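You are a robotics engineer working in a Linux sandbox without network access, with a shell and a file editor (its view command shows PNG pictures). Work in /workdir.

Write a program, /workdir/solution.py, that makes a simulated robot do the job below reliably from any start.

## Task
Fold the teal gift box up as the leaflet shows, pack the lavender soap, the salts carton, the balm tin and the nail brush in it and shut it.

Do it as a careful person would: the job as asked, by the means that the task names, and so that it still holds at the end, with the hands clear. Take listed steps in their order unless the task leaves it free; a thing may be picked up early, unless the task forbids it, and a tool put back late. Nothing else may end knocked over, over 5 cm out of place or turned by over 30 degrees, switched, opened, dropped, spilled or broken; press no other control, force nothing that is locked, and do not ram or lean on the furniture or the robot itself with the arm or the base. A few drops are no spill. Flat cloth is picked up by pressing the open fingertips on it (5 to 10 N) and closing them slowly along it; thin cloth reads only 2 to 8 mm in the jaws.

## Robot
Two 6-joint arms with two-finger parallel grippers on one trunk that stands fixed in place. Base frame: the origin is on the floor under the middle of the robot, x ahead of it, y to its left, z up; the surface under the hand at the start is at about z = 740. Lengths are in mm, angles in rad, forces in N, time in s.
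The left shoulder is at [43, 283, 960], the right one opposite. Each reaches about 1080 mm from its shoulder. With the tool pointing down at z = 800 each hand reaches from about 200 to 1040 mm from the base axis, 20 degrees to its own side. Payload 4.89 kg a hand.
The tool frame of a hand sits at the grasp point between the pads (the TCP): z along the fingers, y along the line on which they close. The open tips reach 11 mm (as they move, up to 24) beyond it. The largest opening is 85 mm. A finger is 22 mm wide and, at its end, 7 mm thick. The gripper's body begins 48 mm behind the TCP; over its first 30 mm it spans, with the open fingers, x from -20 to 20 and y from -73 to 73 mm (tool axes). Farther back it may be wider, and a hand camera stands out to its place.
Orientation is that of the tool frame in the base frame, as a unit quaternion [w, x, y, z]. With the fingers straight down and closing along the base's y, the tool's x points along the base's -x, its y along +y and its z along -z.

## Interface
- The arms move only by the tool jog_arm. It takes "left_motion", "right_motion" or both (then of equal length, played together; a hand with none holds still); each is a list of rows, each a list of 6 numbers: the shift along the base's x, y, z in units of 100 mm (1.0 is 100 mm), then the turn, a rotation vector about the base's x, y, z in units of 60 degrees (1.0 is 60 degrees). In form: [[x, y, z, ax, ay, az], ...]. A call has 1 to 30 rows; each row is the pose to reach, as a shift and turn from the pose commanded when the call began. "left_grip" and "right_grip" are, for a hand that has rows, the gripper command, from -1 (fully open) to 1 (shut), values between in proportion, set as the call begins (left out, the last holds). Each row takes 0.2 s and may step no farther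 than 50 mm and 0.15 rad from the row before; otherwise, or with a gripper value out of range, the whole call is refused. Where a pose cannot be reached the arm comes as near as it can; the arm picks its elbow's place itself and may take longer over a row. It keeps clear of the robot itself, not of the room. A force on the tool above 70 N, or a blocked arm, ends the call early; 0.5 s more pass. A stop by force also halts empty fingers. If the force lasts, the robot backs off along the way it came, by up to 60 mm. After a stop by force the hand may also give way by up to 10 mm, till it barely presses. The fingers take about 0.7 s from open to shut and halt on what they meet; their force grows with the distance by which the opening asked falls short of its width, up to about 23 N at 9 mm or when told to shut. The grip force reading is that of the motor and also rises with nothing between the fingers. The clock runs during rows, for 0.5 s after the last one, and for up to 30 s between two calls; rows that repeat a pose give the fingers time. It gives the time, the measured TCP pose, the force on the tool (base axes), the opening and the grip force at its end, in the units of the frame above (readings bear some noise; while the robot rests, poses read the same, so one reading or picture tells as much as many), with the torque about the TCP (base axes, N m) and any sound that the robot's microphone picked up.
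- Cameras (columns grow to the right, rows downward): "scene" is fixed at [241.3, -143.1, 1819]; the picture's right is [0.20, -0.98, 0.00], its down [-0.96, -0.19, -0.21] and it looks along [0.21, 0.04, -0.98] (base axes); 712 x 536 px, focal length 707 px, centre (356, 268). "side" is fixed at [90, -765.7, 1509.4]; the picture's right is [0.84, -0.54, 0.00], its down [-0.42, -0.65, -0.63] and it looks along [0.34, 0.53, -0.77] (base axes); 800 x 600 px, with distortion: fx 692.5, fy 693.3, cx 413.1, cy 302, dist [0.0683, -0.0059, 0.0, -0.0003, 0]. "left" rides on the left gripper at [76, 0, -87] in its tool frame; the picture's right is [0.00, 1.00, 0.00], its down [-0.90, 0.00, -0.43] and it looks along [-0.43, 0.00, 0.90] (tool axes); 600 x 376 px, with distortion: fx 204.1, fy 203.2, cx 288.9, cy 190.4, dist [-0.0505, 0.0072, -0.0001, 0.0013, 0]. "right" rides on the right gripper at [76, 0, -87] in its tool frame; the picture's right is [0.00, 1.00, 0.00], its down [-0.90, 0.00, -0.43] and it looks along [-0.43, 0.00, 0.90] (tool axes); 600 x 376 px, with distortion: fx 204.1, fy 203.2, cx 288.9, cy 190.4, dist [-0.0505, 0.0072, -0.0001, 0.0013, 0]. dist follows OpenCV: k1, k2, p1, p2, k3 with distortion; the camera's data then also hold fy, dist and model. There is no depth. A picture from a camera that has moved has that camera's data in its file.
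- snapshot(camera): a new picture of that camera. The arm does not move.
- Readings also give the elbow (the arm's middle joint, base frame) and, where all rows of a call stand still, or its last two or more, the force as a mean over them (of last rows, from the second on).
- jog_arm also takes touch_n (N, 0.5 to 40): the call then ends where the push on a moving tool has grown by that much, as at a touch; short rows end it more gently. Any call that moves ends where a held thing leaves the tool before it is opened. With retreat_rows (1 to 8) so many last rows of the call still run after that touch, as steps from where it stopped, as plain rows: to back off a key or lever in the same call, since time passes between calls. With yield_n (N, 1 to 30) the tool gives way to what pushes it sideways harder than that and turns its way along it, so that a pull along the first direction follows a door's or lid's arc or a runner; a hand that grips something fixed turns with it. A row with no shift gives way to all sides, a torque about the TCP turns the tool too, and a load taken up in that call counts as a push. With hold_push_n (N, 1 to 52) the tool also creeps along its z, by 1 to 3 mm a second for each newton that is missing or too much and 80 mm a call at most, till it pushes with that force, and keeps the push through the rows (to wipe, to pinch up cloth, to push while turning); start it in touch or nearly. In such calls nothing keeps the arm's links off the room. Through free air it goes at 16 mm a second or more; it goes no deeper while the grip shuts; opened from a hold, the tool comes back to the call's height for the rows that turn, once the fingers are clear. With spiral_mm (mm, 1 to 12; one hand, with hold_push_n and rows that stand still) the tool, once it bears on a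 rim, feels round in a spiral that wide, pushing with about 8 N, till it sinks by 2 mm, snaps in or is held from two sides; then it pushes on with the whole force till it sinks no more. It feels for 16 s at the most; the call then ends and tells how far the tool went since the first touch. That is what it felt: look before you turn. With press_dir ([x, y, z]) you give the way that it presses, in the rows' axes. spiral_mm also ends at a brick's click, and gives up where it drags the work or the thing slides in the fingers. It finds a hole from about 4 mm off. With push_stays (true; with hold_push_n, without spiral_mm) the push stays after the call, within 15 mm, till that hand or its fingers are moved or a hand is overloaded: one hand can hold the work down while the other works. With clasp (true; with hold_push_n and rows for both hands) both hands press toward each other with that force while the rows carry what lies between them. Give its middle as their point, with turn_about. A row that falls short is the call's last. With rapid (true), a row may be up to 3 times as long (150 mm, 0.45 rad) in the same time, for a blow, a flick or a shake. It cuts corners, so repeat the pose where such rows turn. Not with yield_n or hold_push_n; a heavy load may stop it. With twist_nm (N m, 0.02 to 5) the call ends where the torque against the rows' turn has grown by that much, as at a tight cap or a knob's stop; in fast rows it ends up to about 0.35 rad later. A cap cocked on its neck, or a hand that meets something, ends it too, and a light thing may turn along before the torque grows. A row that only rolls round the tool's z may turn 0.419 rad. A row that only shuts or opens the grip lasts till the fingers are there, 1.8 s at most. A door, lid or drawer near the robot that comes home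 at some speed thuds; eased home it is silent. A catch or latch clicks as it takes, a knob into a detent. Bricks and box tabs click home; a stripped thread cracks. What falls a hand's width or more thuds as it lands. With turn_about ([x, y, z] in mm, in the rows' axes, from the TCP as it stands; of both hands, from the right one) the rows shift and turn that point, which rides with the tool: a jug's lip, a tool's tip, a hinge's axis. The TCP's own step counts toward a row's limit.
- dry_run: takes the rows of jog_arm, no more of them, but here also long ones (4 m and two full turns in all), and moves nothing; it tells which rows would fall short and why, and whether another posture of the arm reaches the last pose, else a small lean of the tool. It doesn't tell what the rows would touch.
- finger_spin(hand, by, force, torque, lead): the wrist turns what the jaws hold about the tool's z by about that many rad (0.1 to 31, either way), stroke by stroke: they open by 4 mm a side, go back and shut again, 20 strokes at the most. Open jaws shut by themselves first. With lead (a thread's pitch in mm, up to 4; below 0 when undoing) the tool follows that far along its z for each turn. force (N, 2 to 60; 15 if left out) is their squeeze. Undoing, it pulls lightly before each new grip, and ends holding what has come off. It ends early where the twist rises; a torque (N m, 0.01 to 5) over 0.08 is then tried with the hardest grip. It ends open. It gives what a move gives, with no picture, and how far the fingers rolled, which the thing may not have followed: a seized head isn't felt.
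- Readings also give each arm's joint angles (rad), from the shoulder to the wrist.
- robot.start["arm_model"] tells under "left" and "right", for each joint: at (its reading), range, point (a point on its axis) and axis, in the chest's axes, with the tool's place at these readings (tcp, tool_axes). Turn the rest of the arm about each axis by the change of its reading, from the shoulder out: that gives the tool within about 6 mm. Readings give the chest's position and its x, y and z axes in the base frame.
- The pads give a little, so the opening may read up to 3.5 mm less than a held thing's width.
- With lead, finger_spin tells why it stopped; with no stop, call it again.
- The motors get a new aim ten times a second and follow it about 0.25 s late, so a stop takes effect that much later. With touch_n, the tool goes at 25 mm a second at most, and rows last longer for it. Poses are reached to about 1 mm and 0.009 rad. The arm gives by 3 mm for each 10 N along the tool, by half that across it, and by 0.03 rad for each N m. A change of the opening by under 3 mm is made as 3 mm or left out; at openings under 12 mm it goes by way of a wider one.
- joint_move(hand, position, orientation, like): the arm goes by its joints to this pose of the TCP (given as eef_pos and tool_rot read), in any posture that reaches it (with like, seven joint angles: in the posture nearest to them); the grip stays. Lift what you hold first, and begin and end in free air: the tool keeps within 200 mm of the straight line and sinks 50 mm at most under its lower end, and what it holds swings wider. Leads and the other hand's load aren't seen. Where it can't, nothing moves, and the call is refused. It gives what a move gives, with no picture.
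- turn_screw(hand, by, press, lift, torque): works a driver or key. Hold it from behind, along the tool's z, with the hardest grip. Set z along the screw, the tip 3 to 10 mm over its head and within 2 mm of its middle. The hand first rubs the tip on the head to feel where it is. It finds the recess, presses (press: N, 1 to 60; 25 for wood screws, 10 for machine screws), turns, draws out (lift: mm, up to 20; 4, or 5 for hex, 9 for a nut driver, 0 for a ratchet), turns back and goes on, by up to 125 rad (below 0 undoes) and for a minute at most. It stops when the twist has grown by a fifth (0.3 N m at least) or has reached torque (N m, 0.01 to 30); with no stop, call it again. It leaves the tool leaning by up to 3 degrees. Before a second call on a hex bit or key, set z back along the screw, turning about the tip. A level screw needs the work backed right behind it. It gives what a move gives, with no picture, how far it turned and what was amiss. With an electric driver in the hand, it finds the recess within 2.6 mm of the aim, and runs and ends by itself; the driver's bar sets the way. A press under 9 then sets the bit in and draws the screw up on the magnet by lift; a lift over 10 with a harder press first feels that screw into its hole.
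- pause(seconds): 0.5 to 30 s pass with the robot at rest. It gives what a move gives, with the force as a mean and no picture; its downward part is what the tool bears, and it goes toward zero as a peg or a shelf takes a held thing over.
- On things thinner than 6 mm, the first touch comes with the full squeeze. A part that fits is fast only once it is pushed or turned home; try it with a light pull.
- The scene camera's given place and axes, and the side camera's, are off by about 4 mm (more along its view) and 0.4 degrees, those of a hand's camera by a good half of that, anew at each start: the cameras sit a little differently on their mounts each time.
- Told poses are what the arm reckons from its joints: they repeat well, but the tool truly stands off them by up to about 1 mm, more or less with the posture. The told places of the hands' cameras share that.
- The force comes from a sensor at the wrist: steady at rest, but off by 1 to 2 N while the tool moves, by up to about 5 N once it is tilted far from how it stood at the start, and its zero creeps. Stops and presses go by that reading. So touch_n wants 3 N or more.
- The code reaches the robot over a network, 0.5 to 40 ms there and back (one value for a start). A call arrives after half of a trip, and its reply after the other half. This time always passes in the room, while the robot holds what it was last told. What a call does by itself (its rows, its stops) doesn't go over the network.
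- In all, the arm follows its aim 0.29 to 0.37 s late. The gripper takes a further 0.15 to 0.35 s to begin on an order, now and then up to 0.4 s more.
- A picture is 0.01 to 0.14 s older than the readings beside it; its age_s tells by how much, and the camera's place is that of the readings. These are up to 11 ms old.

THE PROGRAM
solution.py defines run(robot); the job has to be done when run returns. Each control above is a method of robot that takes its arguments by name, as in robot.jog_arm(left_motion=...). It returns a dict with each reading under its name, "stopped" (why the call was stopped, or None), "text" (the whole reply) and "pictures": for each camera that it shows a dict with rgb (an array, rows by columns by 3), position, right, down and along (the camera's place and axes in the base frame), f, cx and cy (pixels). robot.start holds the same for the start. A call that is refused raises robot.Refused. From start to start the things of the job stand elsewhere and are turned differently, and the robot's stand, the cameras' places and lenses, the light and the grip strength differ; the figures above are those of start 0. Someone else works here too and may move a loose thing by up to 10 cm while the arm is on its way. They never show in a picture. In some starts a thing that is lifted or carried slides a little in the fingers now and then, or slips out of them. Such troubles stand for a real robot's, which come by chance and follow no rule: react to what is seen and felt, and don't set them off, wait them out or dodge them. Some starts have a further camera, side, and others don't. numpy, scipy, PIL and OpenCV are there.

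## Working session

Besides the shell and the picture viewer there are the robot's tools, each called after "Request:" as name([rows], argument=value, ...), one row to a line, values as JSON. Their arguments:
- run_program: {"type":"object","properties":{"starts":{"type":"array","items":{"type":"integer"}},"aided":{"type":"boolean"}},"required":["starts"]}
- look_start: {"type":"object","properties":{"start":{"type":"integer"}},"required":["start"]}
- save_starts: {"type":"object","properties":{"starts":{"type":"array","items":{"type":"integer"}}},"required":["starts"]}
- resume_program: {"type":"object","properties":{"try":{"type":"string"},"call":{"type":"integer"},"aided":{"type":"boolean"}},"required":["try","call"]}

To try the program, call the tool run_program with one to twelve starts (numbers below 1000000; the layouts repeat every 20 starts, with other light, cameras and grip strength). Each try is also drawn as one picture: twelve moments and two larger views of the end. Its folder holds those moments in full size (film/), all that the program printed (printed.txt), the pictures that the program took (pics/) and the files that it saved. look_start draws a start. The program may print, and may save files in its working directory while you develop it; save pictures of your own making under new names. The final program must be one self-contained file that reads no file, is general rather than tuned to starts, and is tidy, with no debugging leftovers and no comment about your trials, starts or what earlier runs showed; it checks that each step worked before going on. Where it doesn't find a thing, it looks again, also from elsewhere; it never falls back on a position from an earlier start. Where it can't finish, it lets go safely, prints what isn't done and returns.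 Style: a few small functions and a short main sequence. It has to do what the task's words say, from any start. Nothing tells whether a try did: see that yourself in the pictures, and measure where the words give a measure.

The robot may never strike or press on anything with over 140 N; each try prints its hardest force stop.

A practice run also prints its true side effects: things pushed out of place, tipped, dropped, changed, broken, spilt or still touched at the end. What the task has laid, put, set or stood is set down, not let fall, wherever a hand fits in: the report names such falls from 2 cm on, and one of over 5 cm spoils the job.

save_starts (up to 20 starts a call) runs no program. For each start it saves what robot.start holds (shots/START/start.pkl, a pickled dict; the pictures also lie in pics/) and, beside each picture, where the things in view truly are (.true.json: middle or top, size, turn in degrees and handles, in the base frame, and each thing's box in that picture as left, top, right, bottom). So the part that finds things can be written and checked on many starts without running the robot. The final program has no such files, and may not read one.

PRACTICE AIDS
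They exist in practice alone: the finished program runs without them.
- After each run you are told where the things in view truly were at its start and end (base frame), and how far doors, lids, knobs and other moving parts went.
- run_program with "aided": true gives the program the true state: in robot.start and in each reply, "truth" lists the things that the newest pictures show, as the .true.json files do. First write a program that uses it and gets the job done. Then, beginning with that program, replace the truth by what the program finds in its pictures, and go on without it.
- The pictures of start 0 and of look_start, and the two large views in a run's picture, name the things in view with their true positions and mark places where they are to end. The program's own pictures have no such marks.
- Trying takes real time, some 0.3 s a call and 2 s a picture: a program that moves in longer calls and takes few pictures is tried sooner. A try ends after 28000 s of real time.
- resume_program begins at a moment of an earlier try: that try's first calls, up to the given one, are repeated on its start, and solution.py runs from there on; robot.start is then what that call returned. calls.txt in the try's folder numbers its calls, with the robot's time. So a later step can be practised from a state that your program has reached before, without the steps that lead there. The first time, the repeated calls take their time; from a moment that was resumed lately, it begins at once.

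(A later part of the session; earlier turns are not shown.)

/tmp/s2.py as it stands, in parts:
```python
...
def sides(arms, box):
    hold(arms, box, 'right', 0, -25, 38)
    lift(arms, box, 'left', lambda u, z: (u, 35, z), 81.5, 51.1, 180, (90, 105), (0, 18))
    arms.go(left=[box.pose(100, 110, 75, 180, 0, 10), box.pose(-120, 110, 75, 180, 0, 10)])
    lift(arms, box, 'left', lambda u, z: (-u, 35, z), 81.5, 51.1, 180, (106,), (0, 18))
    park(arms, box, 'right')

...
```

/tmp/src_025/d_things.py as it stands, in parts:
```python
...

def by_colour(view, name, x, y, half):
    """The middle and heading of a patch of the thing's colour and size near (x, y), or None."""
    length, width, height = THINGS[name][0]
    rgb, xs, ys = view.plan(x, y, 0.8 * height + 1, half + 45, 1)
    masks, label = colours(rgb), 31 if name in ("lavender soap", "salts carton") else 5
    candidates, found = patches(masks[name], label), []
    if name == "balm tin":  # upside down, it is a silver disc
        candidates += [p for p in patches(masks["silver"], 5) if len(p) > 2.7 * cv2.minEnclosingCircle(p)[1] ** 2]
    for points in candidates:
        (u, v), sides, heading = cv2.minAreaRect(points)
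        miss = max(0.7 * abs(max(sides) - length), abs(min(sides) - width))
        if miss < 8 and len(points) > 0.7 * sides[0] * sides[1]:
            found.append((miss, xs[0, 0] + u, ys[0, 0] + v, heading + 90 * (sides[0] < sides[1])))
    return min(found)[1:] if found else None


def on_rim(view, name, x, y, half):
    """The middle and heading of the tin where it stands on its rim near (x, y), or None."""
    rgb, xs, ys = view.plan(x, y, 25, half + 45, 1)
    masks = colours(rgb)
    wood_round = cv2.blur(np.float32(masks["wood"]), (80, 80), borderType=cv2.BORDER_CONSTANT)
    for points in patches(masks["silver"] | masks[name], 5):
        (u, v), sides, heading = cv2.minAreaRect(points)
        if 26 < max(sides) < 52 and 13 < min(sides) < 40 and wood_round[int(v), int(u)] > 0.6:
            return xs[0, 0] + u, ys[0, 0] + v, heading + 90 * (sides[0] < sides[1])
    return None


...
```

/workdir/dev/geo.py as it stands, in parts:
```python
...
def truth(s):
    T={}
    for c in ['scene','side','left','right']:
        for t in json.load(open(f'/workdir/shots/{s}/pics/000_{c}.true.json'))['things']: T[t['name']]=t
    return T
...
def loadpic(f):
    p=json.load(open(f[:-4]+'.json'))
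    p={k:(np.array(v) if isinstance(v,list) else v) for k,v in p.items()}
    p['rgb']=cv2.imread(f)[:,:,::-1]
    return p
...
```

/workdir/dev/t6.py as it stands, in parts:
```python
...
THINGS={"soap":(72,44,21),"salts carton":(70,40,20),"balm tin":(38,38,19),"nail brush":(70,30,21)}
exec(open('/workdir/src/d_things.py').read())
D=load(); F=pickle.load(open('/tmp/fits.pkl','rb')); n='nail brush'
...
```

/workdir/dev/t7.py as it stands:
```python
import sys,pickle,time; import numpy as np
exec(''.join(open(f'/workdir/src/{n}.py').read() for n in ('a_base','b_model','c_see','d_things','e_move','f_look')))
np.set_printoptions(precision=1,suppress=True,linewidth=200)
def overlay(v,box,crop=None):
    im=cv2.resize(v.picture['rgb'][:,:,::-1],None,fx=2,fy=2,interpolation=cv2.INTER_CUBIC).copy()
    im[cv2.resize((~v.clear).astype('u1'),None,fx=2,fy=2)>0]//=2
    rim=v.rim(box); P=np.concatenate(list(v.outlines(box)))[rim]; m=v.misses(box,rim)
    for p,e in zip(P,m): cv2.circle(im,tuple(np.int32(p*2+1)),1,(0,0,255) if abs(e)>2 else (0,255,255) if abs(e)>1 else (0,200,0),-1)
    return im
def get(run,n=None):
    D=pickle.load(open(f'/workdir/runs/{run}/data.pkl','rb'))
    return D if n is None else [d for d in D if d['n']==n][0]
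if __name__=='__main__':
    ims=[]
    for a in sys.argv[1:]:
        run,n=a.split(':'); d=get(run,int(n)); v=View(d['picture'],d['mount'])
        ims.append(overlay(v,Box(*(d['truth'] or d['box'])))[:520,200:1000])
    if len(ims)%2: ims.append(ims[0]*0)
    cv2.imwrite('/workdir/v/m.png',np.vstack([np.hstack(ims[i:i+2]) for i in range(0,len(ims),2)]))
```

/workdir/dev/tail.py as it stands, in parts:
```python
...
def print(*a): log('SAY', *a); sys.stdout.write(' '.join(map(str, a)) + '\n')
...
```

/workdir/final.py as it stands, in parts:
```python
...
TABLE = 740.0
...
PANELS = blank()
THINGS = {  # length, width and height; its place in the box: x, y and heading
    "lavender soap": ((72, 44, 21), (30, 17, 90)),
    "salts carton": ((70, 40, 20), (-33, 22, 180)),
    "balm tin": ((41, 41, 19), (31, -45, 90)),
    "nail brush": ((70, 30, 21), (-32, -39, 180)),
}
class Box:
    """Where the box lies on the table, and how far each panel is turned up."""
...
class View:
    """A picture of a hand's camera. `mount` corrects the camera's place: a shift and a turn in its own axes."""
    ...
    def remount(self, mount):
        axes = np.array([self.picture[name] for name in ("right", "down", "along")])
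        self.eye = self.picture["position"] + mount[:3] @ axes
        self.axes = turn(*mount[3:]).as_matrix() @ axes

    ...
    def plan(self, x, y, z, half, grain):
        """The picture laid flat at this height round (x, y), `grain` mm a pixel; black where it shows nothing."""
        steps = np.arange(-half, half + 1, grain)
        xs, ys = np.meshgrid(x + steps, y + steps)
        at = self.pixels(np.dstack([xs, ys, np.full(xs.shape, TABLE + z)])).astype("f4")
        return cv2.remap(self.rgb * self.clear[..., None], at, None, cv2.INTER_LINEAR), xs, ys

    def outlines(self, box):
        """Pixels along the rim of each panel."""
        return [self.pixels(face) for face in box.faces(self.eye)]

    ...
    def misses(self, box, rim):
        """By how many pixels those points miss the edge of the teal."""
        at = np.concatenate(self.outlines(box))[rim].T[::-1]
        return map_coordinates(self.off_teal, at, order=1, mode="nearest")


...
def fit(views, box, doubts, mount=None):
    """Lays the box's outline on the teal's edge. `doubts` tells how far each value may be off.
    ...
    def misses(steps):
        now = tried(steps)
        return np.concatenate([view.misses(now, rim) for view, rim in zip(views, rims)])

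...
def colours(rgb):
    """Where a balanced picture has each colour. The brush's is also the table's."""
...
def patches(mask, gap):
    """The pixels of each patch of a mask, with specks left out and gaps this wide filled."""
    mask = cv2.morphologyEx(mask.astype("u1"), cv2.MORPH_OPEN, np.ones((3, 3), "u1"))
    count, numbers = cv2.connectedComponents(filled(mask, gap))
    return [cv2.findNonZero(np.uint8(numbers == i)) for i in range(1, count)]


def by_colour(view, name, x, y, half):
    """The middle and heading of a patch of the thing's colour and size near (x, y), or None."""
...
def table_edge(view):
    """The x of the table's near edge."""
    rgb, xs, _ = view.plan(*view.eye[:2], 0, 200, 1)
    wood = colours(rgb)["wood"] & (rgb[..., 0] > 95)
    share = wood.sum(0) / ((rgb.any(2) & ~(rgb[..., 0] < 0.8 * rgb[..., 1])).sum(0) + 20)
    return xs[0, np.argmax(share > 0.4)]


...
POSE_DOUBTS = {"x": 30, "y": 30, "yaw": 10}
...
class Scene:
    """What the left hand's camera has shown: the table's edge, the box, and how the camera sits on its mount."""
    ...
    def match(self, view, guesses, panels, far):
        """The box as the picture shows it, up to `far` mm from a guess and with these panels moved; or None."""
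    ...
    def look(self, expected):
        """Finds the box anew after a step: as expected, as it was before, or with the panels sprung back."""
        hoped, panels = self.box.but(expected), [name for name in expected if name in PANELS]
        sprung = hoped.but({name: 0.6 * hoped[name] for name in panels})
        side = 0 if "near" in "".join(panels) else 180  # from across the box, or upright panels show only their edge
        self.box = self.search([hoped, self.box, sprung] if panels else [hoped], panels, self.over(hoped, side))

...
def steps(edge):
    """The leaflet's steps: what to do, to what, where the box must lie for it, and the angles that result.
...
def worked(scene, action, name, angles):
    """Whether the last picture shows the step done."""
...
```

```bash
cd /workdir && cat > dev/r1.py <<'E'
"""Replays the looks of a clean run from its saved pictures: python3 dev/r1.py 025_start101"""
import sys,glob,os; sys.path.insert(0,'/workdir/dev')
exec(''.join(open(f).read() for f in sorted(glob.glob('/workdir/src/[a-i]_*.py'))))
from geo import loadpic
np.set_printoptions(precision=1,suppress=True,linewidth=200)
def pics(run): return [(os.path.basename(f)[:3],loadpic(f)) for f in sorted(glob.glob(f'/workdir/runs/{run}/pics/*_left.png'))[1:]]
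def begin(run):
    P=pics(run); s=Scene.__new__(Scene); s.mount=np.zeros(6)
    wide=View(P[0][1]); s.edge=table_edge(wide)
    flat=Box(s.edge+160,-100,0,dict.fromkeys(PANELS,0.0))
    box=s.match(wide,[flat],(),45) or s.match(wide,[flat],(),200)
    views=[View(p) for _,p in P[1:3]]
    s.box,s.mount,_=fit(views,box,POSE_DOUBTS,s.mount); wide.remount(s.mount); s.edge=table_edge(wide)
    return s,P
def folded(s,bw=37):
    A={}
    for st in steps(s.edge)[:12]: A.update(st[3])
    return Box(s.edge+161,-130,0,{**dict.fromkeys(PANELS,0.0),**A,'back wall':bw})
def overlay(v,box):
    im=cv2.resize(v.picture['rgb'][:,:,::-1],None,fx=2,fy=2,interpolation=cv2.INTER_CUBIC).copy()
    rim=v.rim(box); P=np.concatenate(list(v.outlines(box)))[rim]; m=v.misses(box,rim)
    for p,e in zip(P,m): cv2.circle(im,tuple(np.int32(p*2+1)),2,(0,0,255) if abs(e)>2 else (0,255,255) if abs(e)>1 else (0,200,0),-1)
    return im
if __name__=='__main__':
    s,P=begin(sys.argv[1]); print('edge',s.edge,'mount',s.mount)
    for n,p in P:
        if int(n)<int(sys.argv[2]) or abs(p['position'][2]-1076)>8: continue
        v=View(p,s.mount); g=folded(s)
        a=s.match(v,[g],[],45); b=s.match(v,[g],['back wall'],45); c=s.match(v,[g],['back wall','lid'],45)
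        print(n,*[x and np.array([x.x,x.y,x.yaw,x['back wall'],x['lid']]) for x in (a,b,c)])
E
export OMP_NUM_THREADS=1; python3 dev/r1.py 025_start101 280 > /tmp/a.txt & python3 dev/r1.py 025_start108 260 > /tmp/b.txt; wait; cat /tmp/a.txt /tmp/b.txt
```

```text
edge 209.8834322537927 mount [-1.1 -0.2 -3.9  0.   0.  -0. ]
290 None [ 374.9 -131.6   -1.1    0.     0. ] [ 375.  -131.4   -1.     5.5   -7.2]
307 [ 373.4 -130.6   -0.9   37.     0. ] [ 373.3 -130.1   -0.6   34.8    0. ] [ 373.3 -130.4   -0.7   33.6    2. ]
322 [ 373.5 -130.7   -1.    37.     0. ] [ 373.5 -130.2   -0.6   34.8    0. ] [ 373.6 -130.5   -0.7   33.9    1.6]
343 [ 373.7 -130.6   -1.1   37.     0. ] [ 373.7 -130.1   -0.7   35.     0. ] [ 373.6 -130.5   -0.7   33.1    2.6]
358 [ 373.9 -130.7   -1.2   37.     0. ] [ 374.  -130.2   -0.7   34.8    0. ] [ 373.9 -130.5   -0.7   33.6    2.1]
377 [ 373.4 -130.9   -0.9   37.     0. ] [ 373.5 -130.4   -0.7   34.9    0. ] [ 373.2 -130.7   -0.6   33.3    2.3]
391 [ 374.5 -128.     0.3   37.     0. ] [ 374.5 -127.5    0.8   33.8    0. ] [ 374.6 -127.7    0.8   32.9    1.5]
409 [ 374.9 -126.     1.1   37.     0. ] [ 375.  -126.2    1.1   37.4    0. ] [ 375.  -126.5    1.1   35.     3.2]
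427 [ 375.6 -122.3    2.    37.     0. ] [ 375.4 -122.3    2.    35.7    0. ] [ 375.4 -122.2    2.    34.2    2.8]
445 [ 375.6 -120.5    3.1   37.     0. ] [ 375.6 -121.5    2.1   25.     0. ] [ 375.6 -123.1    2.1   17.    14.5]
463 [ 376.2 -121.4    3.1   37.     0. ] [ 376.  -121.7    2.2   24.9    0. ] [ 376.  -122.8    2.2   18.4   12.9]
481 [ 376.3 -121.4    3.2   37.     0. ] [ 376.3 -121.5    2.3   25.1    0. ] [ 376.2 -121.9    2.3   20.6    9.5]
499 [ 376.4 -121.5    3.3   37.     0. ] [ 376.5 -121.8    2.3   24.1    0. ] [ 376.5 -121.6    2.5   24.4    2.7]
517 [ 376.3 -121.8    3.5   37.     0. ] [ 376.7 -121.5    2.6   26.     0. ] [ 376.6 -123.4    2.6   17.2   15.4]
edge 310.554676817484 mount [ 1.8 -2.1 -0.6 -0.1  0.   0. ]
279 None [ 476.8 -128.    -0.8   -0.1    0. ] [ 476.9 -127.9   -0.6    4.8   -7. ]
295 [ 475.6 -127.5   -0.8   37.     0. ] [ 475.4 -127.3   -0.8   35.     0. ] [ 475.4 -128.    -0.8   32.1    4.4]
311 [ 476.  -127.5   -0.8   37.     0. ] [ 475.9 -127.2   -0.8   35.     0. ] [ 475.9 -127.4   -0.8   34.1    1.7]
325 [ 475.7 -127.6   -0.8   37.     0. ] [ 475.4 -127.2   -0.7   35.2    0. ] [ 475.6 -127.7   -0.7   33.5    2.7]
340 [ 475.9 -127.6   -0.8   37.     0. ] [ 475.7 -127.4   -0.7   35.1    0. ] [ 475.8 -128.1   -0.8   32.     5. ]
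359 [ 476.1 -127.3   -0.7   37.     0. ] [ 475.9 -127.    -0.8   35.     0. ] [ 475.9 -127.3   -0.8   33.4    2.5]
373 [ 475.8 -124.6    1.1   37.     0. ] [ 475.7 -124.5    0.7   32.     0. ] [ 475.7 -124.4    0.7   32.7   -1. ]
387 None [ 476.4 -122.4    1.6   16.4    0. ] [ 476.4 -122.4    1.6   20.4   -6.3]
406 None [ 476.6 -122.2    1.6    4.9    0. ] [ 476.7 -122.6    1.6   12.8  -11.7]
426 None None [ 477.  -122.3    2.1  -73.5  -53.8]
```

```bash
cd /workdir && cat > /tmp/q.py <<'E'
import sys; sys.argv=['x']; exec(open('/workdir/dev/r1.py').read().split("if __name__")[0])
s,P=begin('025_start109'); print(s.edge,s.mount)
Q=[(n,p) for n,p in P if int(n)>280][:14]
ims=[]
for n,p in Q:
    v=View(p,s.mount); r=by_colour(v,'lavender soap',291,201,100); print(n,p['position'],r)
    rgb,xs,ys=v.plan(291,201,17.8,60,1)
    if rgb[60,60].any():
        hsv=cv2.cvtColor(rgb,cv2.COLOR_RGB2HSV); m=colours(rgb)['lavender soap']
        ims.append(np.vstack([cv2.resize(np.clip(rgb,0,255).astype('u1')[:,:,::-1],None,fx=2.5,fy=2.5),cv2.resize(np.dstack([m*255]*3).astype('u1'),None,fx=2.5,fy=2.5)]))
        print('   ',[ (cv2.minAreaRect(q),len(q)) for q in patches(m,31)])
top=np.hstack([Q[2][1]['rgb'][:,:,::-1],Q[4][1]['rgb'][:,:,::-1]]); bot=np.hstack(ims[:4]); bot=cv2.resize(bot,(1200,int(bot.shape[0]*1200/bot.shape[1])))
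cv2.imwrite('/workdir/v/a.png',np.vstack([top,bot]))
E
OMP_NUM_THREADS=1 python3 /tmp/q.py
```

```text
259.84662318107144 [ 0.3 -0.1 -0.4 -0.  -0.  -0. ]
282 [ 392.3 -178.5 1076. ] None
    [(((61.0, 52.0), (70.0, 36.0), 90.0), 940)]
298 [ 392.8 -177.6 1076.7] None
    [(((53.59729766845703, 24.3837833404541), (20.950971603393555, 12.113094329833984), 8.972626686096191), 195), (((61.5, 63.0), (48.0, 35.0), 90.0), 471)]
300 [ 361.1  131.3 1111.8] None
    [(((59.0, 61.49999237060547), (47.018104553222656, 36.33217239379883), 80.53767395019531), 1413)]
302 [ 470.9  131.3 1111.1] None
304 [ 361.   300.4 1111.5] None
    [(((58.77992248535156, 58.535491943359375), (46.8461799621582, 36.46422576904297), 80.83765411376953), 1409)]
306 [ 470.2  301.3 1112.5] None
308 [ 360.3    0.7 1112.3] (np.float64(288.80499267578125), np.float64(196.03118896484375), 80.90972137451172)
    [(((57.80499267578125, 55.03120422363281), (64.30213165283203, 36.100830078125), 80.90972137451172), 2044)]
310 [ 470.6    1.1 1111.9] None
312 [ 360.6  430.7 1111.9] (np.float64(292.4027404785156), np.float64(207.6908416748047), 80.13418579101562)
    [(((61.402748107910156, 66.69082641601562), (68.15096282958984, 37.48088073730469), 80.13418579101562), 2198)]
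314 [ 471.   431.3 1112.1] None
320 [ 392.  -176.6 1077. ] None
    [(((52.53020477294922, 25.328861236572266), (19.000526428222656, 10.195405960083008), 10.007980346679688), 157), (((61.5, 63.5), (47.0, 35.0), 90.0), 497)]
322 [ 360.5  131.5 1112.1] None
    [(((59.29867935180664, 61.95182418823242), (47.83341979980469, 36.59161376953125), 80.83765411376953), 1422)]
324 [ 470.9  131.2 1112.2] None
326 [ 360.7  300.7 1111.8] None
    [(((59.015724182128906, 58.99746322631836), (45.85894012451172, 36.01837158203125), 80.83765411376953), 1351)]
```

View /workdir/v/a.png

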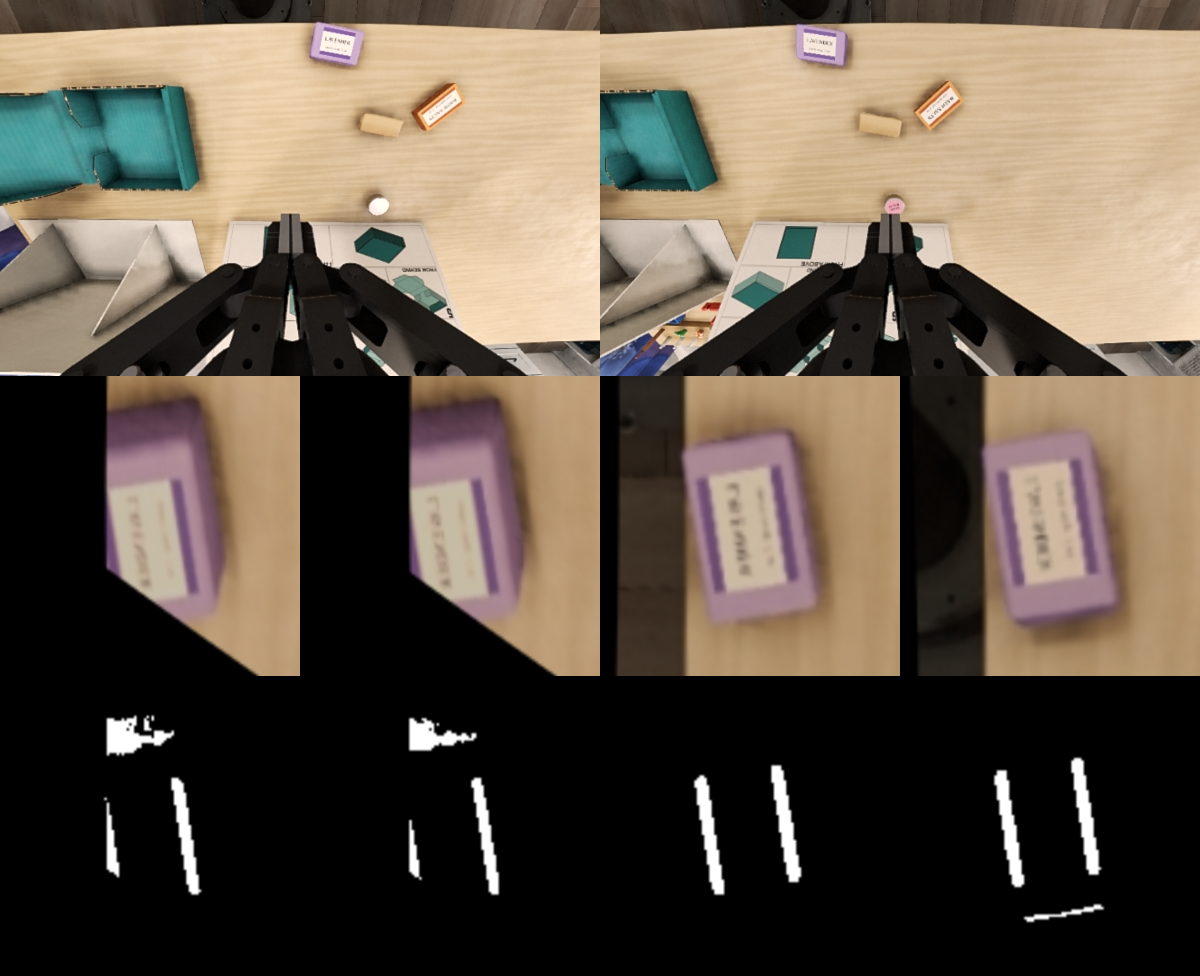

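Request:
save_starts(starts=[200,201,202,203,204,205,206,207,208,209,210,211,212,213,214,215,216,217,218,219])

```text
shots/200: start.pkl, pics/000_scene.true.json, pics/000_right.true.json, pics/000_left.true.json, pics/000_side.true.json
shots/201: start.pkl, pics/000_scene.true.json, pics/000_right.true.json, pics/000_left.true.json, pics/000_side.true.json
shots/202: start.pkl, pics/000_scene.true.json, pics/000_right.true.json, pics/000_left.true.json, pics/000_side.true.json
shots/203: start.pkl, pics/000_scene.true.json, pics/000_right.true.json, pics/000_left.true.json, pics/000_side.true.json
shots/204: start.pkl, pics/000_scene.true.json, pics/000_right.true.json, pics/000_left.true.json, pics/000_side.true.json
shots/205: start.pkl, pics/000_scene.true.json, pics/000_right.true.json, pics/000_left.true.json, pics/000_side.true.json
shots/206: start.pkl, pics/000_scene.true.json, pics/000_right.true.json, pics/000_left.true.json, pics/000_side.true.json
shots/207: start.pkl, pics/000_scene.true.json, pics/000_right.true.json, pics/000_left.true.json, pics/000_side.true.json
shots/208: start.pkl, pics/000_scene.true.json, pics/000_right.true.json, pics/000_left.true.json, pics/000_side.true.json
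shots/209: start.pkl, pics/000_scene.true.json, pics/000_right.true.json, pics/000_left.true.json, pics/000_side.true.json
shots/210: start.pkl, pics/000_scene.true.json, pics/000_right.true.json, pics/000_left.true.json, pics/000_side.true.json
shots/211: start.pkl, pics/000_scene.true.json, pics/000_right.true.json, pics/000_left.true.json, pics/000_side.true.json
shots/212: start.pkl, pics/000_scene.true.json, pics/000_right.true.json, pics/000_left.true.json, pics/000_side.true.json
shots/213: start.pkl, pics/000_scene.true.json, pics/000_right.true.json, pics/000_left.true.json, pics/000_side.true.json
shots/214: start.pkl, pics/000_scene.true.json, pics/000_right.true.json, pics/000_left.true.json, pics/000_side.true.json
shots/215: start.pkl, pics/000_scene.true.json, pics/000_right.true.json, pics/000_left.true.json, pics/000_side.true.json
shots/216: start.pkl, pics/000_scene.true.json, pics/000_right.true.json, pics/000_left.true.json, pics/000_side.true.json
shots/217: start.pkl, pics/000_scene.true.json, pics/000_right.true.json, pics/000_left.true.json, pics/000_side.true.json
shots/218: start.pkl, pics/000_scene.true.json, pics/000_right.true.json, pics/000_left.true.json, pics/000_side.true.json
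shots/219: start.pkl, pics/000_scene.true.json, pics/000_right.true.json, pics/000_left.true.json, pics/000_side.true.json
```

```bash
cd /workdir; ls shots/200 shots/200/pics; head -c 900 shots/200/pics/000_left.true.json; cat dev/t11.py; sed -n 1,21p dev/geo.py
```

```text
shots/200:
pics
start.pkl

shots/200/pics:
000_left.json
000_left.png
000_left.true.json
000_right.json
000_right.png
000_right.true.json
000_scene.json
000_scene.png
000_scene.true.json
000_side.json
000_side.png
000_side.true.json
{"time_s": 0.0, "things": [{"name": "teal gift box", "centre": [458.0, -221.0, 741.0], "size": [163.0, 163.0, 3.0], "yaw": 164.0, "tilt": 0, "foot_top_z": [740.0, 743.0], "box": [-21, -6, 88, 111]}, {"name": "lavender soap", "centre": [563.0, 76.0, 750.0], "size": [72.0, 44.0, 21.0], "yaw": 14.0, "tilt": 0, "foot_top_z": [740.0, 761.0], "box": [178, 84, 218, 129]}, {"name": "teal gift box inside", "top": [458.0, -222.0, 743.0], "size": [136.0, 126.0], "yaw": 164.0}, {"name": "salts carton", "centre": [561.0, 228.0, 750.0], "size": [70.0, 40.0, 20.0], "yaw": -148.0, "tilt": 0, "foot_top_z": [740.0, 760.0], "box": [260, 81, 299, 127]}, {"name": "balm tin", "centre": [410.0, 77.0, 749.0], "size": [41.0, 41.0, 19.0], "yaw": 114.0, "tilt": 0, "foot_top_z": [740.0, 759.0], "box": [168, -12, 199, 24]}, {"name": "nail brush", "centre": [436.0, 153.0, 750.0], "size": [70.0, 30.0, 21.0], "yaw": -1exec(open('/workdir/dev/t7.py').read().split('if __name__')[0])
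import glob,json,collections
def job(r):
    D=get(r.split('/')[-1]); m=D[-1]['mount']; out=[]; cnt=collections.Counter(); worst=collections.defaultdict(float)
    pos={n:{tuple(d['things'][n]['centre'][:2])+(d['things'][n]['yaw'],) for d in D if d['things'][n]} for n in THINGS}
    for f in sorted(glob.glob(r+'/pics/*_left.json'))[1:]:
        p={k:(np.array(v) if isinstance(v,list) else v) for k,v in json.load(open(f)).items()}
        p['rgb']=cv2.imread(f[:-4]+'png')[...,::-1]; v=View(p,m)
        c=v.eye+v.axes[2]*(v.eye[2]-750)/-v.axes[2][2]*0.5
        for n in list(THINGS)[:3]:
            s=by_colour(v,n,c[0],c[1],150)
            vis=[q for q in pos[n] if max(abs(q[0]-c[0]),abs(q[1]-c[1]))<150]
            if s:
                q=min(pos[n],key=lambda q:np.hypot(q[0]-s[0],q[1]-s[1])); e=np.hypot(q[0]-s[0],q[1]-s[1]); a=0 if 'tin' in n else abs((q[2]-s[2]+90)%180-90)
                cnt[n[-4:]]+=1; worst[n[-4:]]=round(max(worst[n[-4:]],e),1)
                if e>5 or a>5: out.append(f'{f[-13:]} {n} e{e:.0f} a{a:.0f}')
    return r[-7:],dict(cnt),{k:float(v) for k,v in worst.items()},out
from multiprocessing import Pool
for x in Pool(2).imap(job,sorted(glob.glob('/workdir/runs/%s_*'%sys.argv[1]))): print(*x)
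import json,numpy as np,pickle,cv2
from collections import defaultdict
np.set_printoptions(precision=1,suppress=True)
D=defaultdict(list)
def truth(s):
    T={}
    for c in ['scene','side','left','right']:
        for t in json.load(open(f'/workdir/shots/{s}/pics/000_{c}.true.json'))['things']: T[t['name']]=t
    return T
def proj(p,P):
    P=P-p['position']
    x=P@p['right'];y=P@p['down'];z=P@p['along']
    x=x/z;y=y/z
    if 'dist' in p:
        k1,k2,p1,p2,k3=p['dist'];r2=x*x+y*y;d=1+k1*r2+k2*r2*r2+k3*r2**3
        x,y=x*d+2*p1*x*y+p2*(r2+2*x*x),y*d+p1*(r2+2*y*y)+2*p2*x*y
    return x*p['f']+p['cx'],y*p.get('fy',p['f'])+p['cy']
def rect(p,O,U,V,W,H,sc):
    u,v=np.meshgrid(np.arange(int(W*sc))/sc,np.arange(int(H*sc))/sc)
    x,y=proj(p,O+u[...,None]*U+v[...,None]*V)
    return cv2.remap(p['rgb'][:,:,::-1],x.astype('f4'),y.astype('f4'),cv2.INTER_CUBIC)
```

```bash
cd /workdir
cat > dev/c1.py <<'E'
"""Colour test on the start pictures of the hand cameras."""
import sys,glob,os,json,collections; sys.path.insert(0,'/workdir/dev')
exec(''.join(open(f).read() for f in sorted(glob.glob('/workdir/src/[a-i]_*.py'))))
from geo import loadpic,truth
np.set_printoptions(precision=1,suppress=True,linewidth=200)
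def cases(s):
    T=truth(s); p=loadpic(f'/workdir/shots/{s}/pics/000_left.png'); v=View(p)
    for n in THINGS:
        if n not in T: continue
        c=np.array(T[n]['centre']); rgb,_,_=v.plan(c[0],c[1],17,42,1)
        if rgb.any(2).all(): yield v,n,T[n]
def job(s):
    out=[]
    for v,n,t in cases(s):
        r=(by_shadow if 'brush' in n else by_colour)(v,n,*t['centre'][:2],45 if 'brush' in n else 150)
        e=r and float(np.hypot(r[0]-t['centre'][0],r[1]-t['centre'][1]))
        out.append((s,n,e,v.eye[2]-740,np.hypot(*(v.eye[:2]-t['centre'][:2]))))
    return out
if __name__=='__main__':
    from multiprocessing import Pool
    S=sorted(int(d) for d in os.listdir('/workdir/shots'))
    R=sum(Pool(2).map(job,S),[])
    for n in THINGS:
        r=[x for x in R if x[1]==n]
        print(n,len(r),'missed',[(x[0],int(x[3]),int(x[4])) for x in r if x[2] is None],'wrong',[(x[0],int(x[2])) for x in r if x[2] and x[2]>9])
E
OMP_NUM_THREADS=1 python3 dev/c1.py
```

```text
lavender soap 27 missed [(201, 327, 266), (215, 421, 428)] wrong [(209, 9)]
salts carton 31 missed [(3, 396, 345), (8, 344, 189), (9, 332, 157), (11, 408, 185), (15, 400, 206), (16, 407, 217), (18, 378, 175), (202, 347, 313), (203, 372, 312), (211, 359, 225), (213, 391, 226), (214, 387, 235), (216, 411, 261), (218, 411, 149)] wrong []
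balm tin 21 missed [(216, 411, 221)] wrong []
nail brush 21 missed [] wrong []
```

Request:
save_starts(starts=[220,221,222,223,224,225,226,227,228,229,230,231,232,233,234,235,236,237,238,239])

```text
shots/220: start.pkl, pics/000_scene.true.json, pics/000_right.true.json, pics/000_left.true.json, pics/000_side.true.json
shots/221: start.pkl, pics/000_scene.true.json, pics/000_right.true.json, pics/000_left.true.json, pics/000_side.true.json
shots/222: start.pkl, pics/000_scene.true.json, pics/000_right.true.json, pics/000_left.true.json, pics/000_side.true.json
shots/223: start.pkl, pics/000_scene.true.json, pics/000_right.true.json, pics/000_left.true.json, pics/000_side.true.json
shots/224: start.pkl, pics/000_scene.true.json, pics/000_right.true.json, pics/000_left.true.json, pics/000_side.true.json
shots/225: start.pkl, pics/000_scene.true.json, pics/000_right.true.json, pics/000_left.true.json, pics/000_side.true.json
shots/226: start.pkl, pics/000_scene.true.json, pics/000_right.true.json, pics/000_left.true.json, pics/000_side.true.json
shots/227: start.pkl, pics/000_scene.true.json, pics/000_right.true.json, pics/000_left.true.json, pics/000_side.true.json
shots/228: start.pkl, pics/000_scene.true.json, pics/000_right.true.json, pics/000_left.true.json, pics/000_side.true.json
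shots/229: start.pkl, pics/000_scene.true.json, pics/000_right.true.json, pics/000_left.true.json, pics/000_side.true.json
shots/230: start.pkl, pics/000_scene.true.json, pics/000_right.true.json, pics/000_left.true.json, pics/000_side.true.json
shots/231: start.pkl, pics/000_scene.true.json, pics/000_right.true.json, pics/000_left.true.json, pics/000_side.true.json
shots/232: start.pkl, pics/000_scene.true.json, pics/000_right.true.json, pics/000_left.true.json, pics/000_side.true.json
shots/233: start.pkl, pics/000_scene.true.json, pics/000_right.true.json, pics/000_left.true.json, pics/000_side.true.json
shots/234: start.pkl, pics/000_scene.true.json, pics/000_right.true.json, pics/000_left.true.json, pics/000_side.true.json
shots/235: start.pkl, pics/000_scene.true.json, pics/000_right.true.json, pics/000_left.true.json, pics/000_side.true.json
shots/236: start.pkl, pics/000_scene.true.json, pics/000_right.true.json, pics/000_left.true.json, pics/000_side.true.json
shots/237: start.pkl, pics/000_scene.true.json, pics/000_right.true.json, pics/000_left.true.json, pics/000_side.true.json
shots/238: start.pkl, pics/000_scene.true.json, pics/000_right.true.json, pics/000_left.true.json, pics/000_side.true.json
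shots/239: start.pkl, pics/000_scene.true.json, pics/000_right.true.json, pics/000_left.true.json, pics/000_side.true.json
```

```bash
cd /workdir && cat > dev/c2.py <<'E'
exec(open('/workdir/dev/c1.py').read().split("if __name__")[0])
name=[n for n in THINGS if sys.argv[1] in n][0]; tiles=[]
for s in sorted(int(d) for d in os.listdir('/workdir/shots')):
    for v,n,t in cases(s):
        if n!=name: continue
        r=by_colour(v,n,*t['centre'][:2],150)
        rgb,_,_=v.plan(*t['centre'][:2],17,52,1); m=colours(rgb)[n]
        a=np.vstack([np.clip(rgb,0,255).astype('u1')[:,:,::-1],np.dstack([m*255]*3).astype('u1')]).copy()
        cv2.putText(a,str(s),(2,118),0,.4,(0,255,0) if r else (0,0,255),1); tiles.append(a)
tiles=tiles[:60]; tiles+=[tiles[0]*0]*(-len(tiles)%12)
cv2.imwrite('/workdir/v/a.png',np.vstack([np.hstack(tiles[i:i+12]) for i in range(0,len(tiles),12)]))
E
OMP_NUM_THREADS=1 python3 dev/c2.py salts
```

```text
(no output)
```

View /workdir/v/a.png

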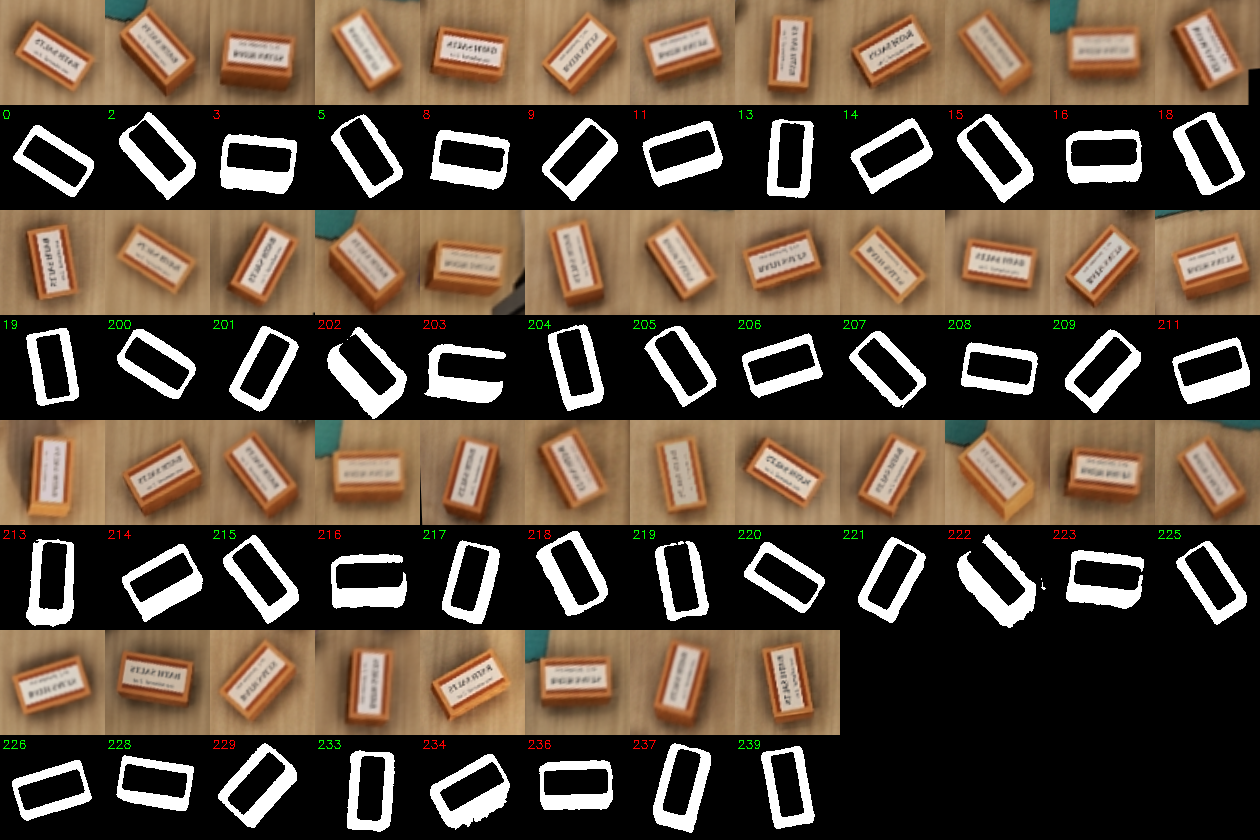

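```bash
cd /workdir && OMP_NUM_THREADS=1 python3 dev/c2.py soap && cp v/a.png v/b.png && OMP_NUM_THREADS=1 python3 dev/c2.py tin && python3 -c "
import cv2,numpy as np
cv2.imwrite('/workdir/v/a.png',np.vstack([cv2.imread('/workdir/v/b.png'),cv2.imread('/workdir/v/a.png')]))"
```

```text
(no output)
```

View /workdir/v/a.png

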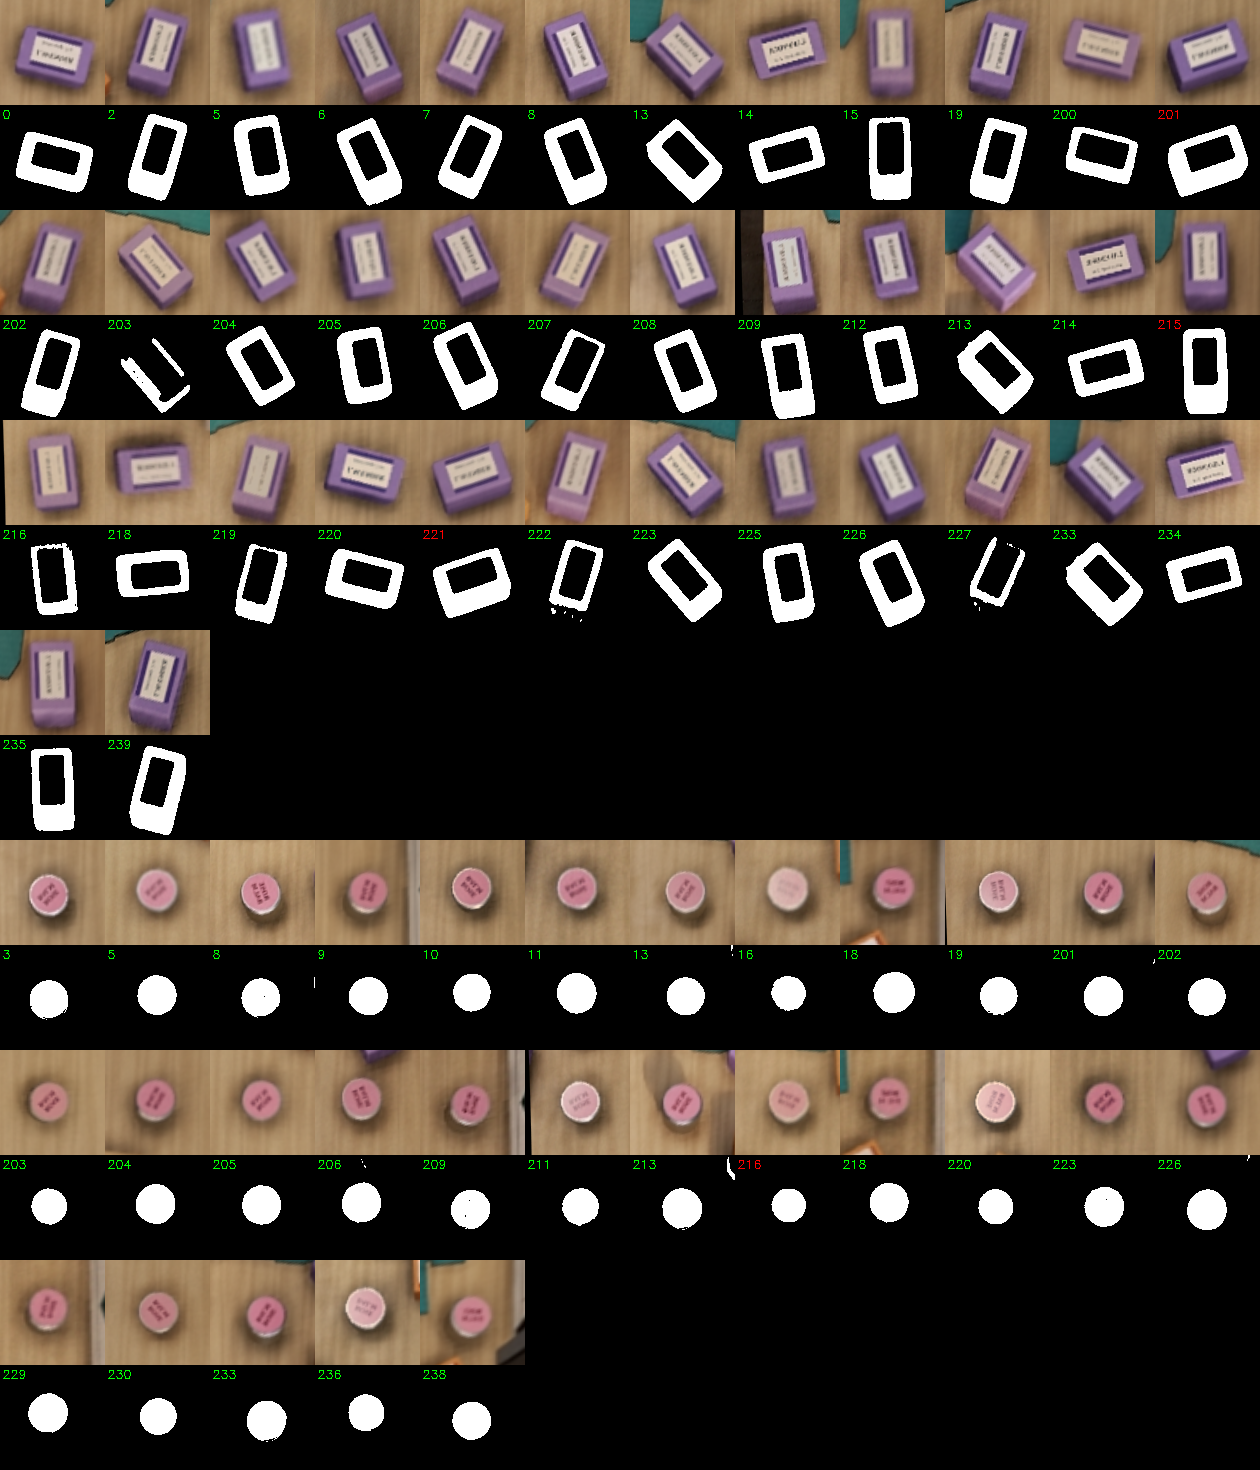

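```bash
cd /workdir && python3 - <<'E'
p='src/d_things.py'; s=open(p).read()
a=s.index('def by_colour'); b=s.index('def on_rim')
s=s[:a]+'''def coloured(rgb, name):
    """The patches that have this thing's colour."""
    labelled = name in ("lavender soap", "salts carton")
    for tint in ((1, 1, 1), (0.93, 1, 1.08)):  # a very bright picture comes out of the balance too warm
        masks = colours(rgb * np.float32(tint))
        yield from patches(masks[name], 31 if labelled else 5)
        if name == "balm tin":  # upside down, it is a silver disc
            yield from (p for p in patches(masks["silver"], 5) if len(p) > 2.7 * cv2.minEnclosingCircle(p)[1] ** 2)


def by_colour(view, name, x, y, half):
    """The middle and heading of a patch of the thing's colour and size near (x, y), or None."""
    length, width, height = THINGS[name][0]
    rgb, xs, ys = view.plan(x, y, 0.8 * height + 1, half + 45, 1)
    found = []
    for points in coloured(rgb, name):
        (u, v), sides, heading = cv2.minAreaRect(points)
        place = xs[0, 0] + u, ys[0, 0] + v
        slope = np.linalg.norm(place - view.eye[:2]) / (view.eye[2] - TABLE)
        misses = np.subtract(sorted(sides), (width, length)) * (1, 0.7)
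        allowed = max(8, 1.3 * height * slope)  # from afar, its sides show as well
        if -8 < min(misses) and max(misses) < allowed and len(points) > 0.7 * sides[0] * sides[1]:
            found.append((np.abs(misses).max(), *place, heading + 90 * (sides[0] < sides[1])))
    return min(found)[1:] if found else None


'''+s[b:]
open(p,'w').write(s)
E
export OMP_NUM_THREADS=1; python3 dev/c1.py; python3 /tmp/q.py | grep -v '^  '
```

```text
lavender soap 38 missed [] wrong [(209, 9)]
salts carton 44 missed [] wrong [(203, 9)]
balm tin 29 missed [] wrong []
nail brush 32 missed [] wrong []
259.84662318107144 [ 0.3 -0.1 -0.4 -0.  -0.  -0. ]
282 [ 392.3 -178.5 1076. ] (np.float64(296.0064239501953), np.float64(195.21192932128906), 88.26429748535156)
298 [ 392.8 -177.6 1076.7] (np.float64(297.0), np.float64(195.0), 90.0)
300 [ 361.1  131.3 1111.8] (np.float64(291.4040222167969), np.float64(200.9720001220703), 79.69515228271484)
302 [ 470.9  131.3 1111.1] None
304 [ 361.   300.4 1111.5] (np.float64(290.43243408203125), np.float64(202.0946044921875), 80.53767395019531)
306 [ 470.2  301.3 1112.5] None
308 [ 360.3    0.7 1112.3] (np.float64(291.18919372558594), np.float64(199.6351318359375), 80.53767395019531)
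310 [ 470.6    1.1 1111.9] None
312 [ 360.6  430.7 1111.9] (np.float64(290.29730224609375), np.float64(203.78378295898438), 80.53767395019531)
314 [ 471.   431.3 1112.1] None
320 [ 392.  -176.6 1077. ] (np.float64(297.0), np.float64(195.0), 90.0)
322 [ 360.5  131.5 1112.1] (np.float64(291.1081085205078), np.float64(201.14865112304688), 80.53767395019531)
324 [ 470.9  131.2 1112.2] None
326 [ 360.7  300.7 1111.8] (np.float64(290.71620178222656), np.float64(202.7972869873047), 80.53767395019531)
```

Request:
save_starts(starts=[240,241,242,243,244,245,246,247,248,249,250,251,252,253,254,255,256,257,258,259])

```text
shots/240: start.pkl, pics/000_scene.true.json, pics/000_right.true.json, pics/000_left.true.json, pics/000_side.true.json
shots/241: start.pkl, pics/000_scene.true.json, pics/000_right.true.json, pics/000_left.true.json, pics/000_side.true.json
shots/242: start.pkl, pics/000_scene.true.json, pics/000_right.true.json, pics/000_left.true.json, pics/000_side.true.json
shots/243: start.pkl, pics/000_scene.true.json, pics/000_right.true.json, pics/000_left.true.json, pics/000_side.true.json
shots/244: start.pkl, pics/000_scene.true.json, pics/000_right.true.json, pics/000_left.true.json, pics/000_side.true.json
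shots/245: start.pkl, pics/000_scene.true.json, pics/000_right.true.json, pics/000_left.true.json, pics/000_side.true.json
shots/246: start.pkl, pics/000_scene.true.json, pics/000_right.true.json, pics/000_left.true.json, pics/000_side.true.json
shots/247: start.pkl, pics/000_scene.true.json, pics/000_right.true.json, pics/000_left.true.json, pics/000_side.true.json
shots/248: start.pkl, pics/000_scene.true.json, pics/000_right.true.json, pics/000_left.true.json, pics/000_side.true.json
shots/249: start.pkl, pics/000_scene.true.json, pics/000_right.true.json, pics/000_left.true.json, pics/000_side.true.json
shots/250: start.pkl, pics/000_scene.true.json, pics/000_right.true.json, pics/000_left.true.json, pics/000_side.true.json
shots/251: start.pkl, pics/000_scene.true.json, pics/000_right.true.json, pics/000_left.true.json, pics/000_side.true.json
shots/252: start.pkl, pics/000_scene.true.json, pics/000_right.true.json, pics/000_left.true.json, pics/000_side.true.json
shots/253: start.pkl, pics/000_scene.true.json, pics/000_right.true.json, pics/000_left.true.json, pics/000_side.true.json
shots/254: start.pkl, pics/000_scene.true.json, pics/000_right.true.json, pics/000_left.true.json, pics/000_side.true.json
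shots/255: start.pkl, pics/000_scene.true.json, pics/000_right.true.json, pics/000_left.true.json, pics/000_side.true.json
shots/256: start.pkl, pics/000_scene.true.json, pics/000_right.true.json, pics/000_left.true.json, pics/000_side.true.json
shots/257: start.pkl, pics/000_scene.true.json, pics/000_right.true.json, pics/000_left.true.json, pics/000_side.true.json
shots/258: start.pkl, pics/000_scene.true.json, pics/000_right.true.json, pics/000_left.true.json, pics/000_side.true.json
shots/259: start.pkl, pics/000_scene.true.json, pics/000_right.true.json, pics/000_left.true.json, pics/000_side.true.json
```

```bash
cd /workdir && cat > dev/r2.py <<'E'
"""Replays the chain of looks of a clean run without retries: python3 dev/r2.py 025_start101"""
exec(open('/workdir/dev/r1.py').read().split("if __name__")[0])
def chain(run,quiet=False):
    s,P=begin(run); P=P[3:]; out={}
    def over(box,side=180):
        while abs(P[0][1]['position'][2]-1076)>8: P.pop(0)
        s.n,p=P.pop(0); return View(p,s.mount)
    s.over=over
    for action,name,place,angles in steps(s.edge):
        if action is shut: return s,P
        while place and not (abs(s.box.x-place[0])<8 and abs(s.box.y-place[1])<12 and abs(s.box.yaw)<5): s.look({'x':place[0],'y':place[1],'yaw':0})
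        s.look(angles); b=s.box
        if not quiet: print(s.n,name,np.array([b.x,b.y,b.yaw]),{k:round(float(b[k]),1) for k in angles},worked(s,action,name,angles),flush=True)
if __name__=='__main__':
    s,P=chain(sys.argv[1]); b=s.box
    print('STATE =',repr((float(s.edge),[float(x) for x in s.mount],(float(b.x),float(b.y),float(b.yaw),{k:float(v) for k,v in b.angles.items()}))))
    for i in range(3):
        s.look({"back wall": 90, "lid": 90}); b=s.box; print(s.n,np.array([b.x,b.y,b.yaw,b['back wall'],b['lid']]))
E
export OMP_NUM_THREADS=1; python3 dev/r2.py 025_start101 > /tmp/a.txt 2>&1 & python3 dev/r2.py 025_start108 > /tmp/b.txt 2>&1; wait; tail -n 12 /tmp/a.txt /tmp/b.txt
```

```text
==> /tmp/a.txt <==
232 near wing [413.3 -87.3  -0.2] {'near wing': 97.0} True
269 lid flap [ 372.  -134.4   -0.5] {'lid flap': 78.5} True
290 far wing [ 373.1 -131.7   -0.2] {'far wing': 96.8} True
307 back wall [ 371.7 -130.4   -0.6] {'back wall': 39.1} True
322 lavender soap [ 372.1 -130.5   -0.6] {} True
343 salts carton [ 371.7 -130.3   -0.5] {} True
358 balm tin [ 372.1 -130.5   -0.6] {} True
377 nail brush [ 371.9 -130.6   -0.6] {} True
STATE = (209.8834322537927, [-1.1331293624748704, -0.1684870620730822, -3.878913763810402, 0.004278663534800133, 0.03704069657567789, -0.00934135281612361], (371.8622363233793, -130.5990263851406, -0.6343268403353083, {'bottom': 0.0, 'front wall': 88.88176332220527, 'wall top': 80.85299505167933, 'inner wall': 99.0, 'back wall': 39.07459155633103, 'lid': 0.0, 'lid flap': 78.48662524259295, 'far side': 90.493741543309, 'far wing': 96.81625102186676, 'far front ear': 90.95791944088717, 'far back ear': 90.39841727143069, 'near side': 92.42263638091062, 'near wing': 97.04511713762751, 'near front ear': 89.7923259541274, 'near back ear': 90.0}))
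391 [ 373.  -128.3    1.    35.4    3.8]
409 [ 373.  -127.6    1.2   38.8    3.5]
427 [ 373.3 -123.7    2.1   28.1   15.6]

==> /tmp/b.txt <==
230 near wing [468.  -85.8  -0.3] {'near wing': 96.9} True
259 lid flap [ 474.  -128.9   -0.2] {'lid flap': 78.2} True
279 far wing [ 474.6 -127.    -0.1] {'far wing': 98.1} True
295 back wall [ 472.9 -127.    -0.5] {'back wall': 39.8} True
311 lavender soap [ 473.6 -126.7   -0.5] {} True
325 salts carton [ 473.4 -126.7   -0.4] {} True
340 balm tin [ 473.3 -127.    -0.4] {} True
359 nail brush [ 473.6 -126.5   -0.4] {} True
STATE = (310.554676817484, [1.8439534192542704, -2.0997351816938483, -0.5805058399579577, -0.06965838591266411, 0.043219511058569436, 0.004097850121382667], (473.61065973649545, -126.5386341074965, -0.43943264986046443, {'bottom': 0.0, 'front wall': 89.8673794803872, 'wall top': 113.15832190640283, 'inner wall': 98.3886249284059, 'back wall': 39.760158268515106, 'lid': 0.0, 'lid flap': 78.2035565514967, 'far side': 89.1897341125783, 'far wing': 98.09527889999083, 'far front ear': 90.0, 'far back ear': 90.0, 'near side': 92.51239388065989, 'near wing': 96.85210104178475, 'near front ear': 91.52520404483403, 'near back ear': 91.06530874043845}))
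373 [ 473.3 -123.     1.2   35.3   -0. ]
387 [ 474.4 -122.1    2.3    7.1   17.3]
406 [ 474.  -122.2    2.2   -2.9   11.2]
```

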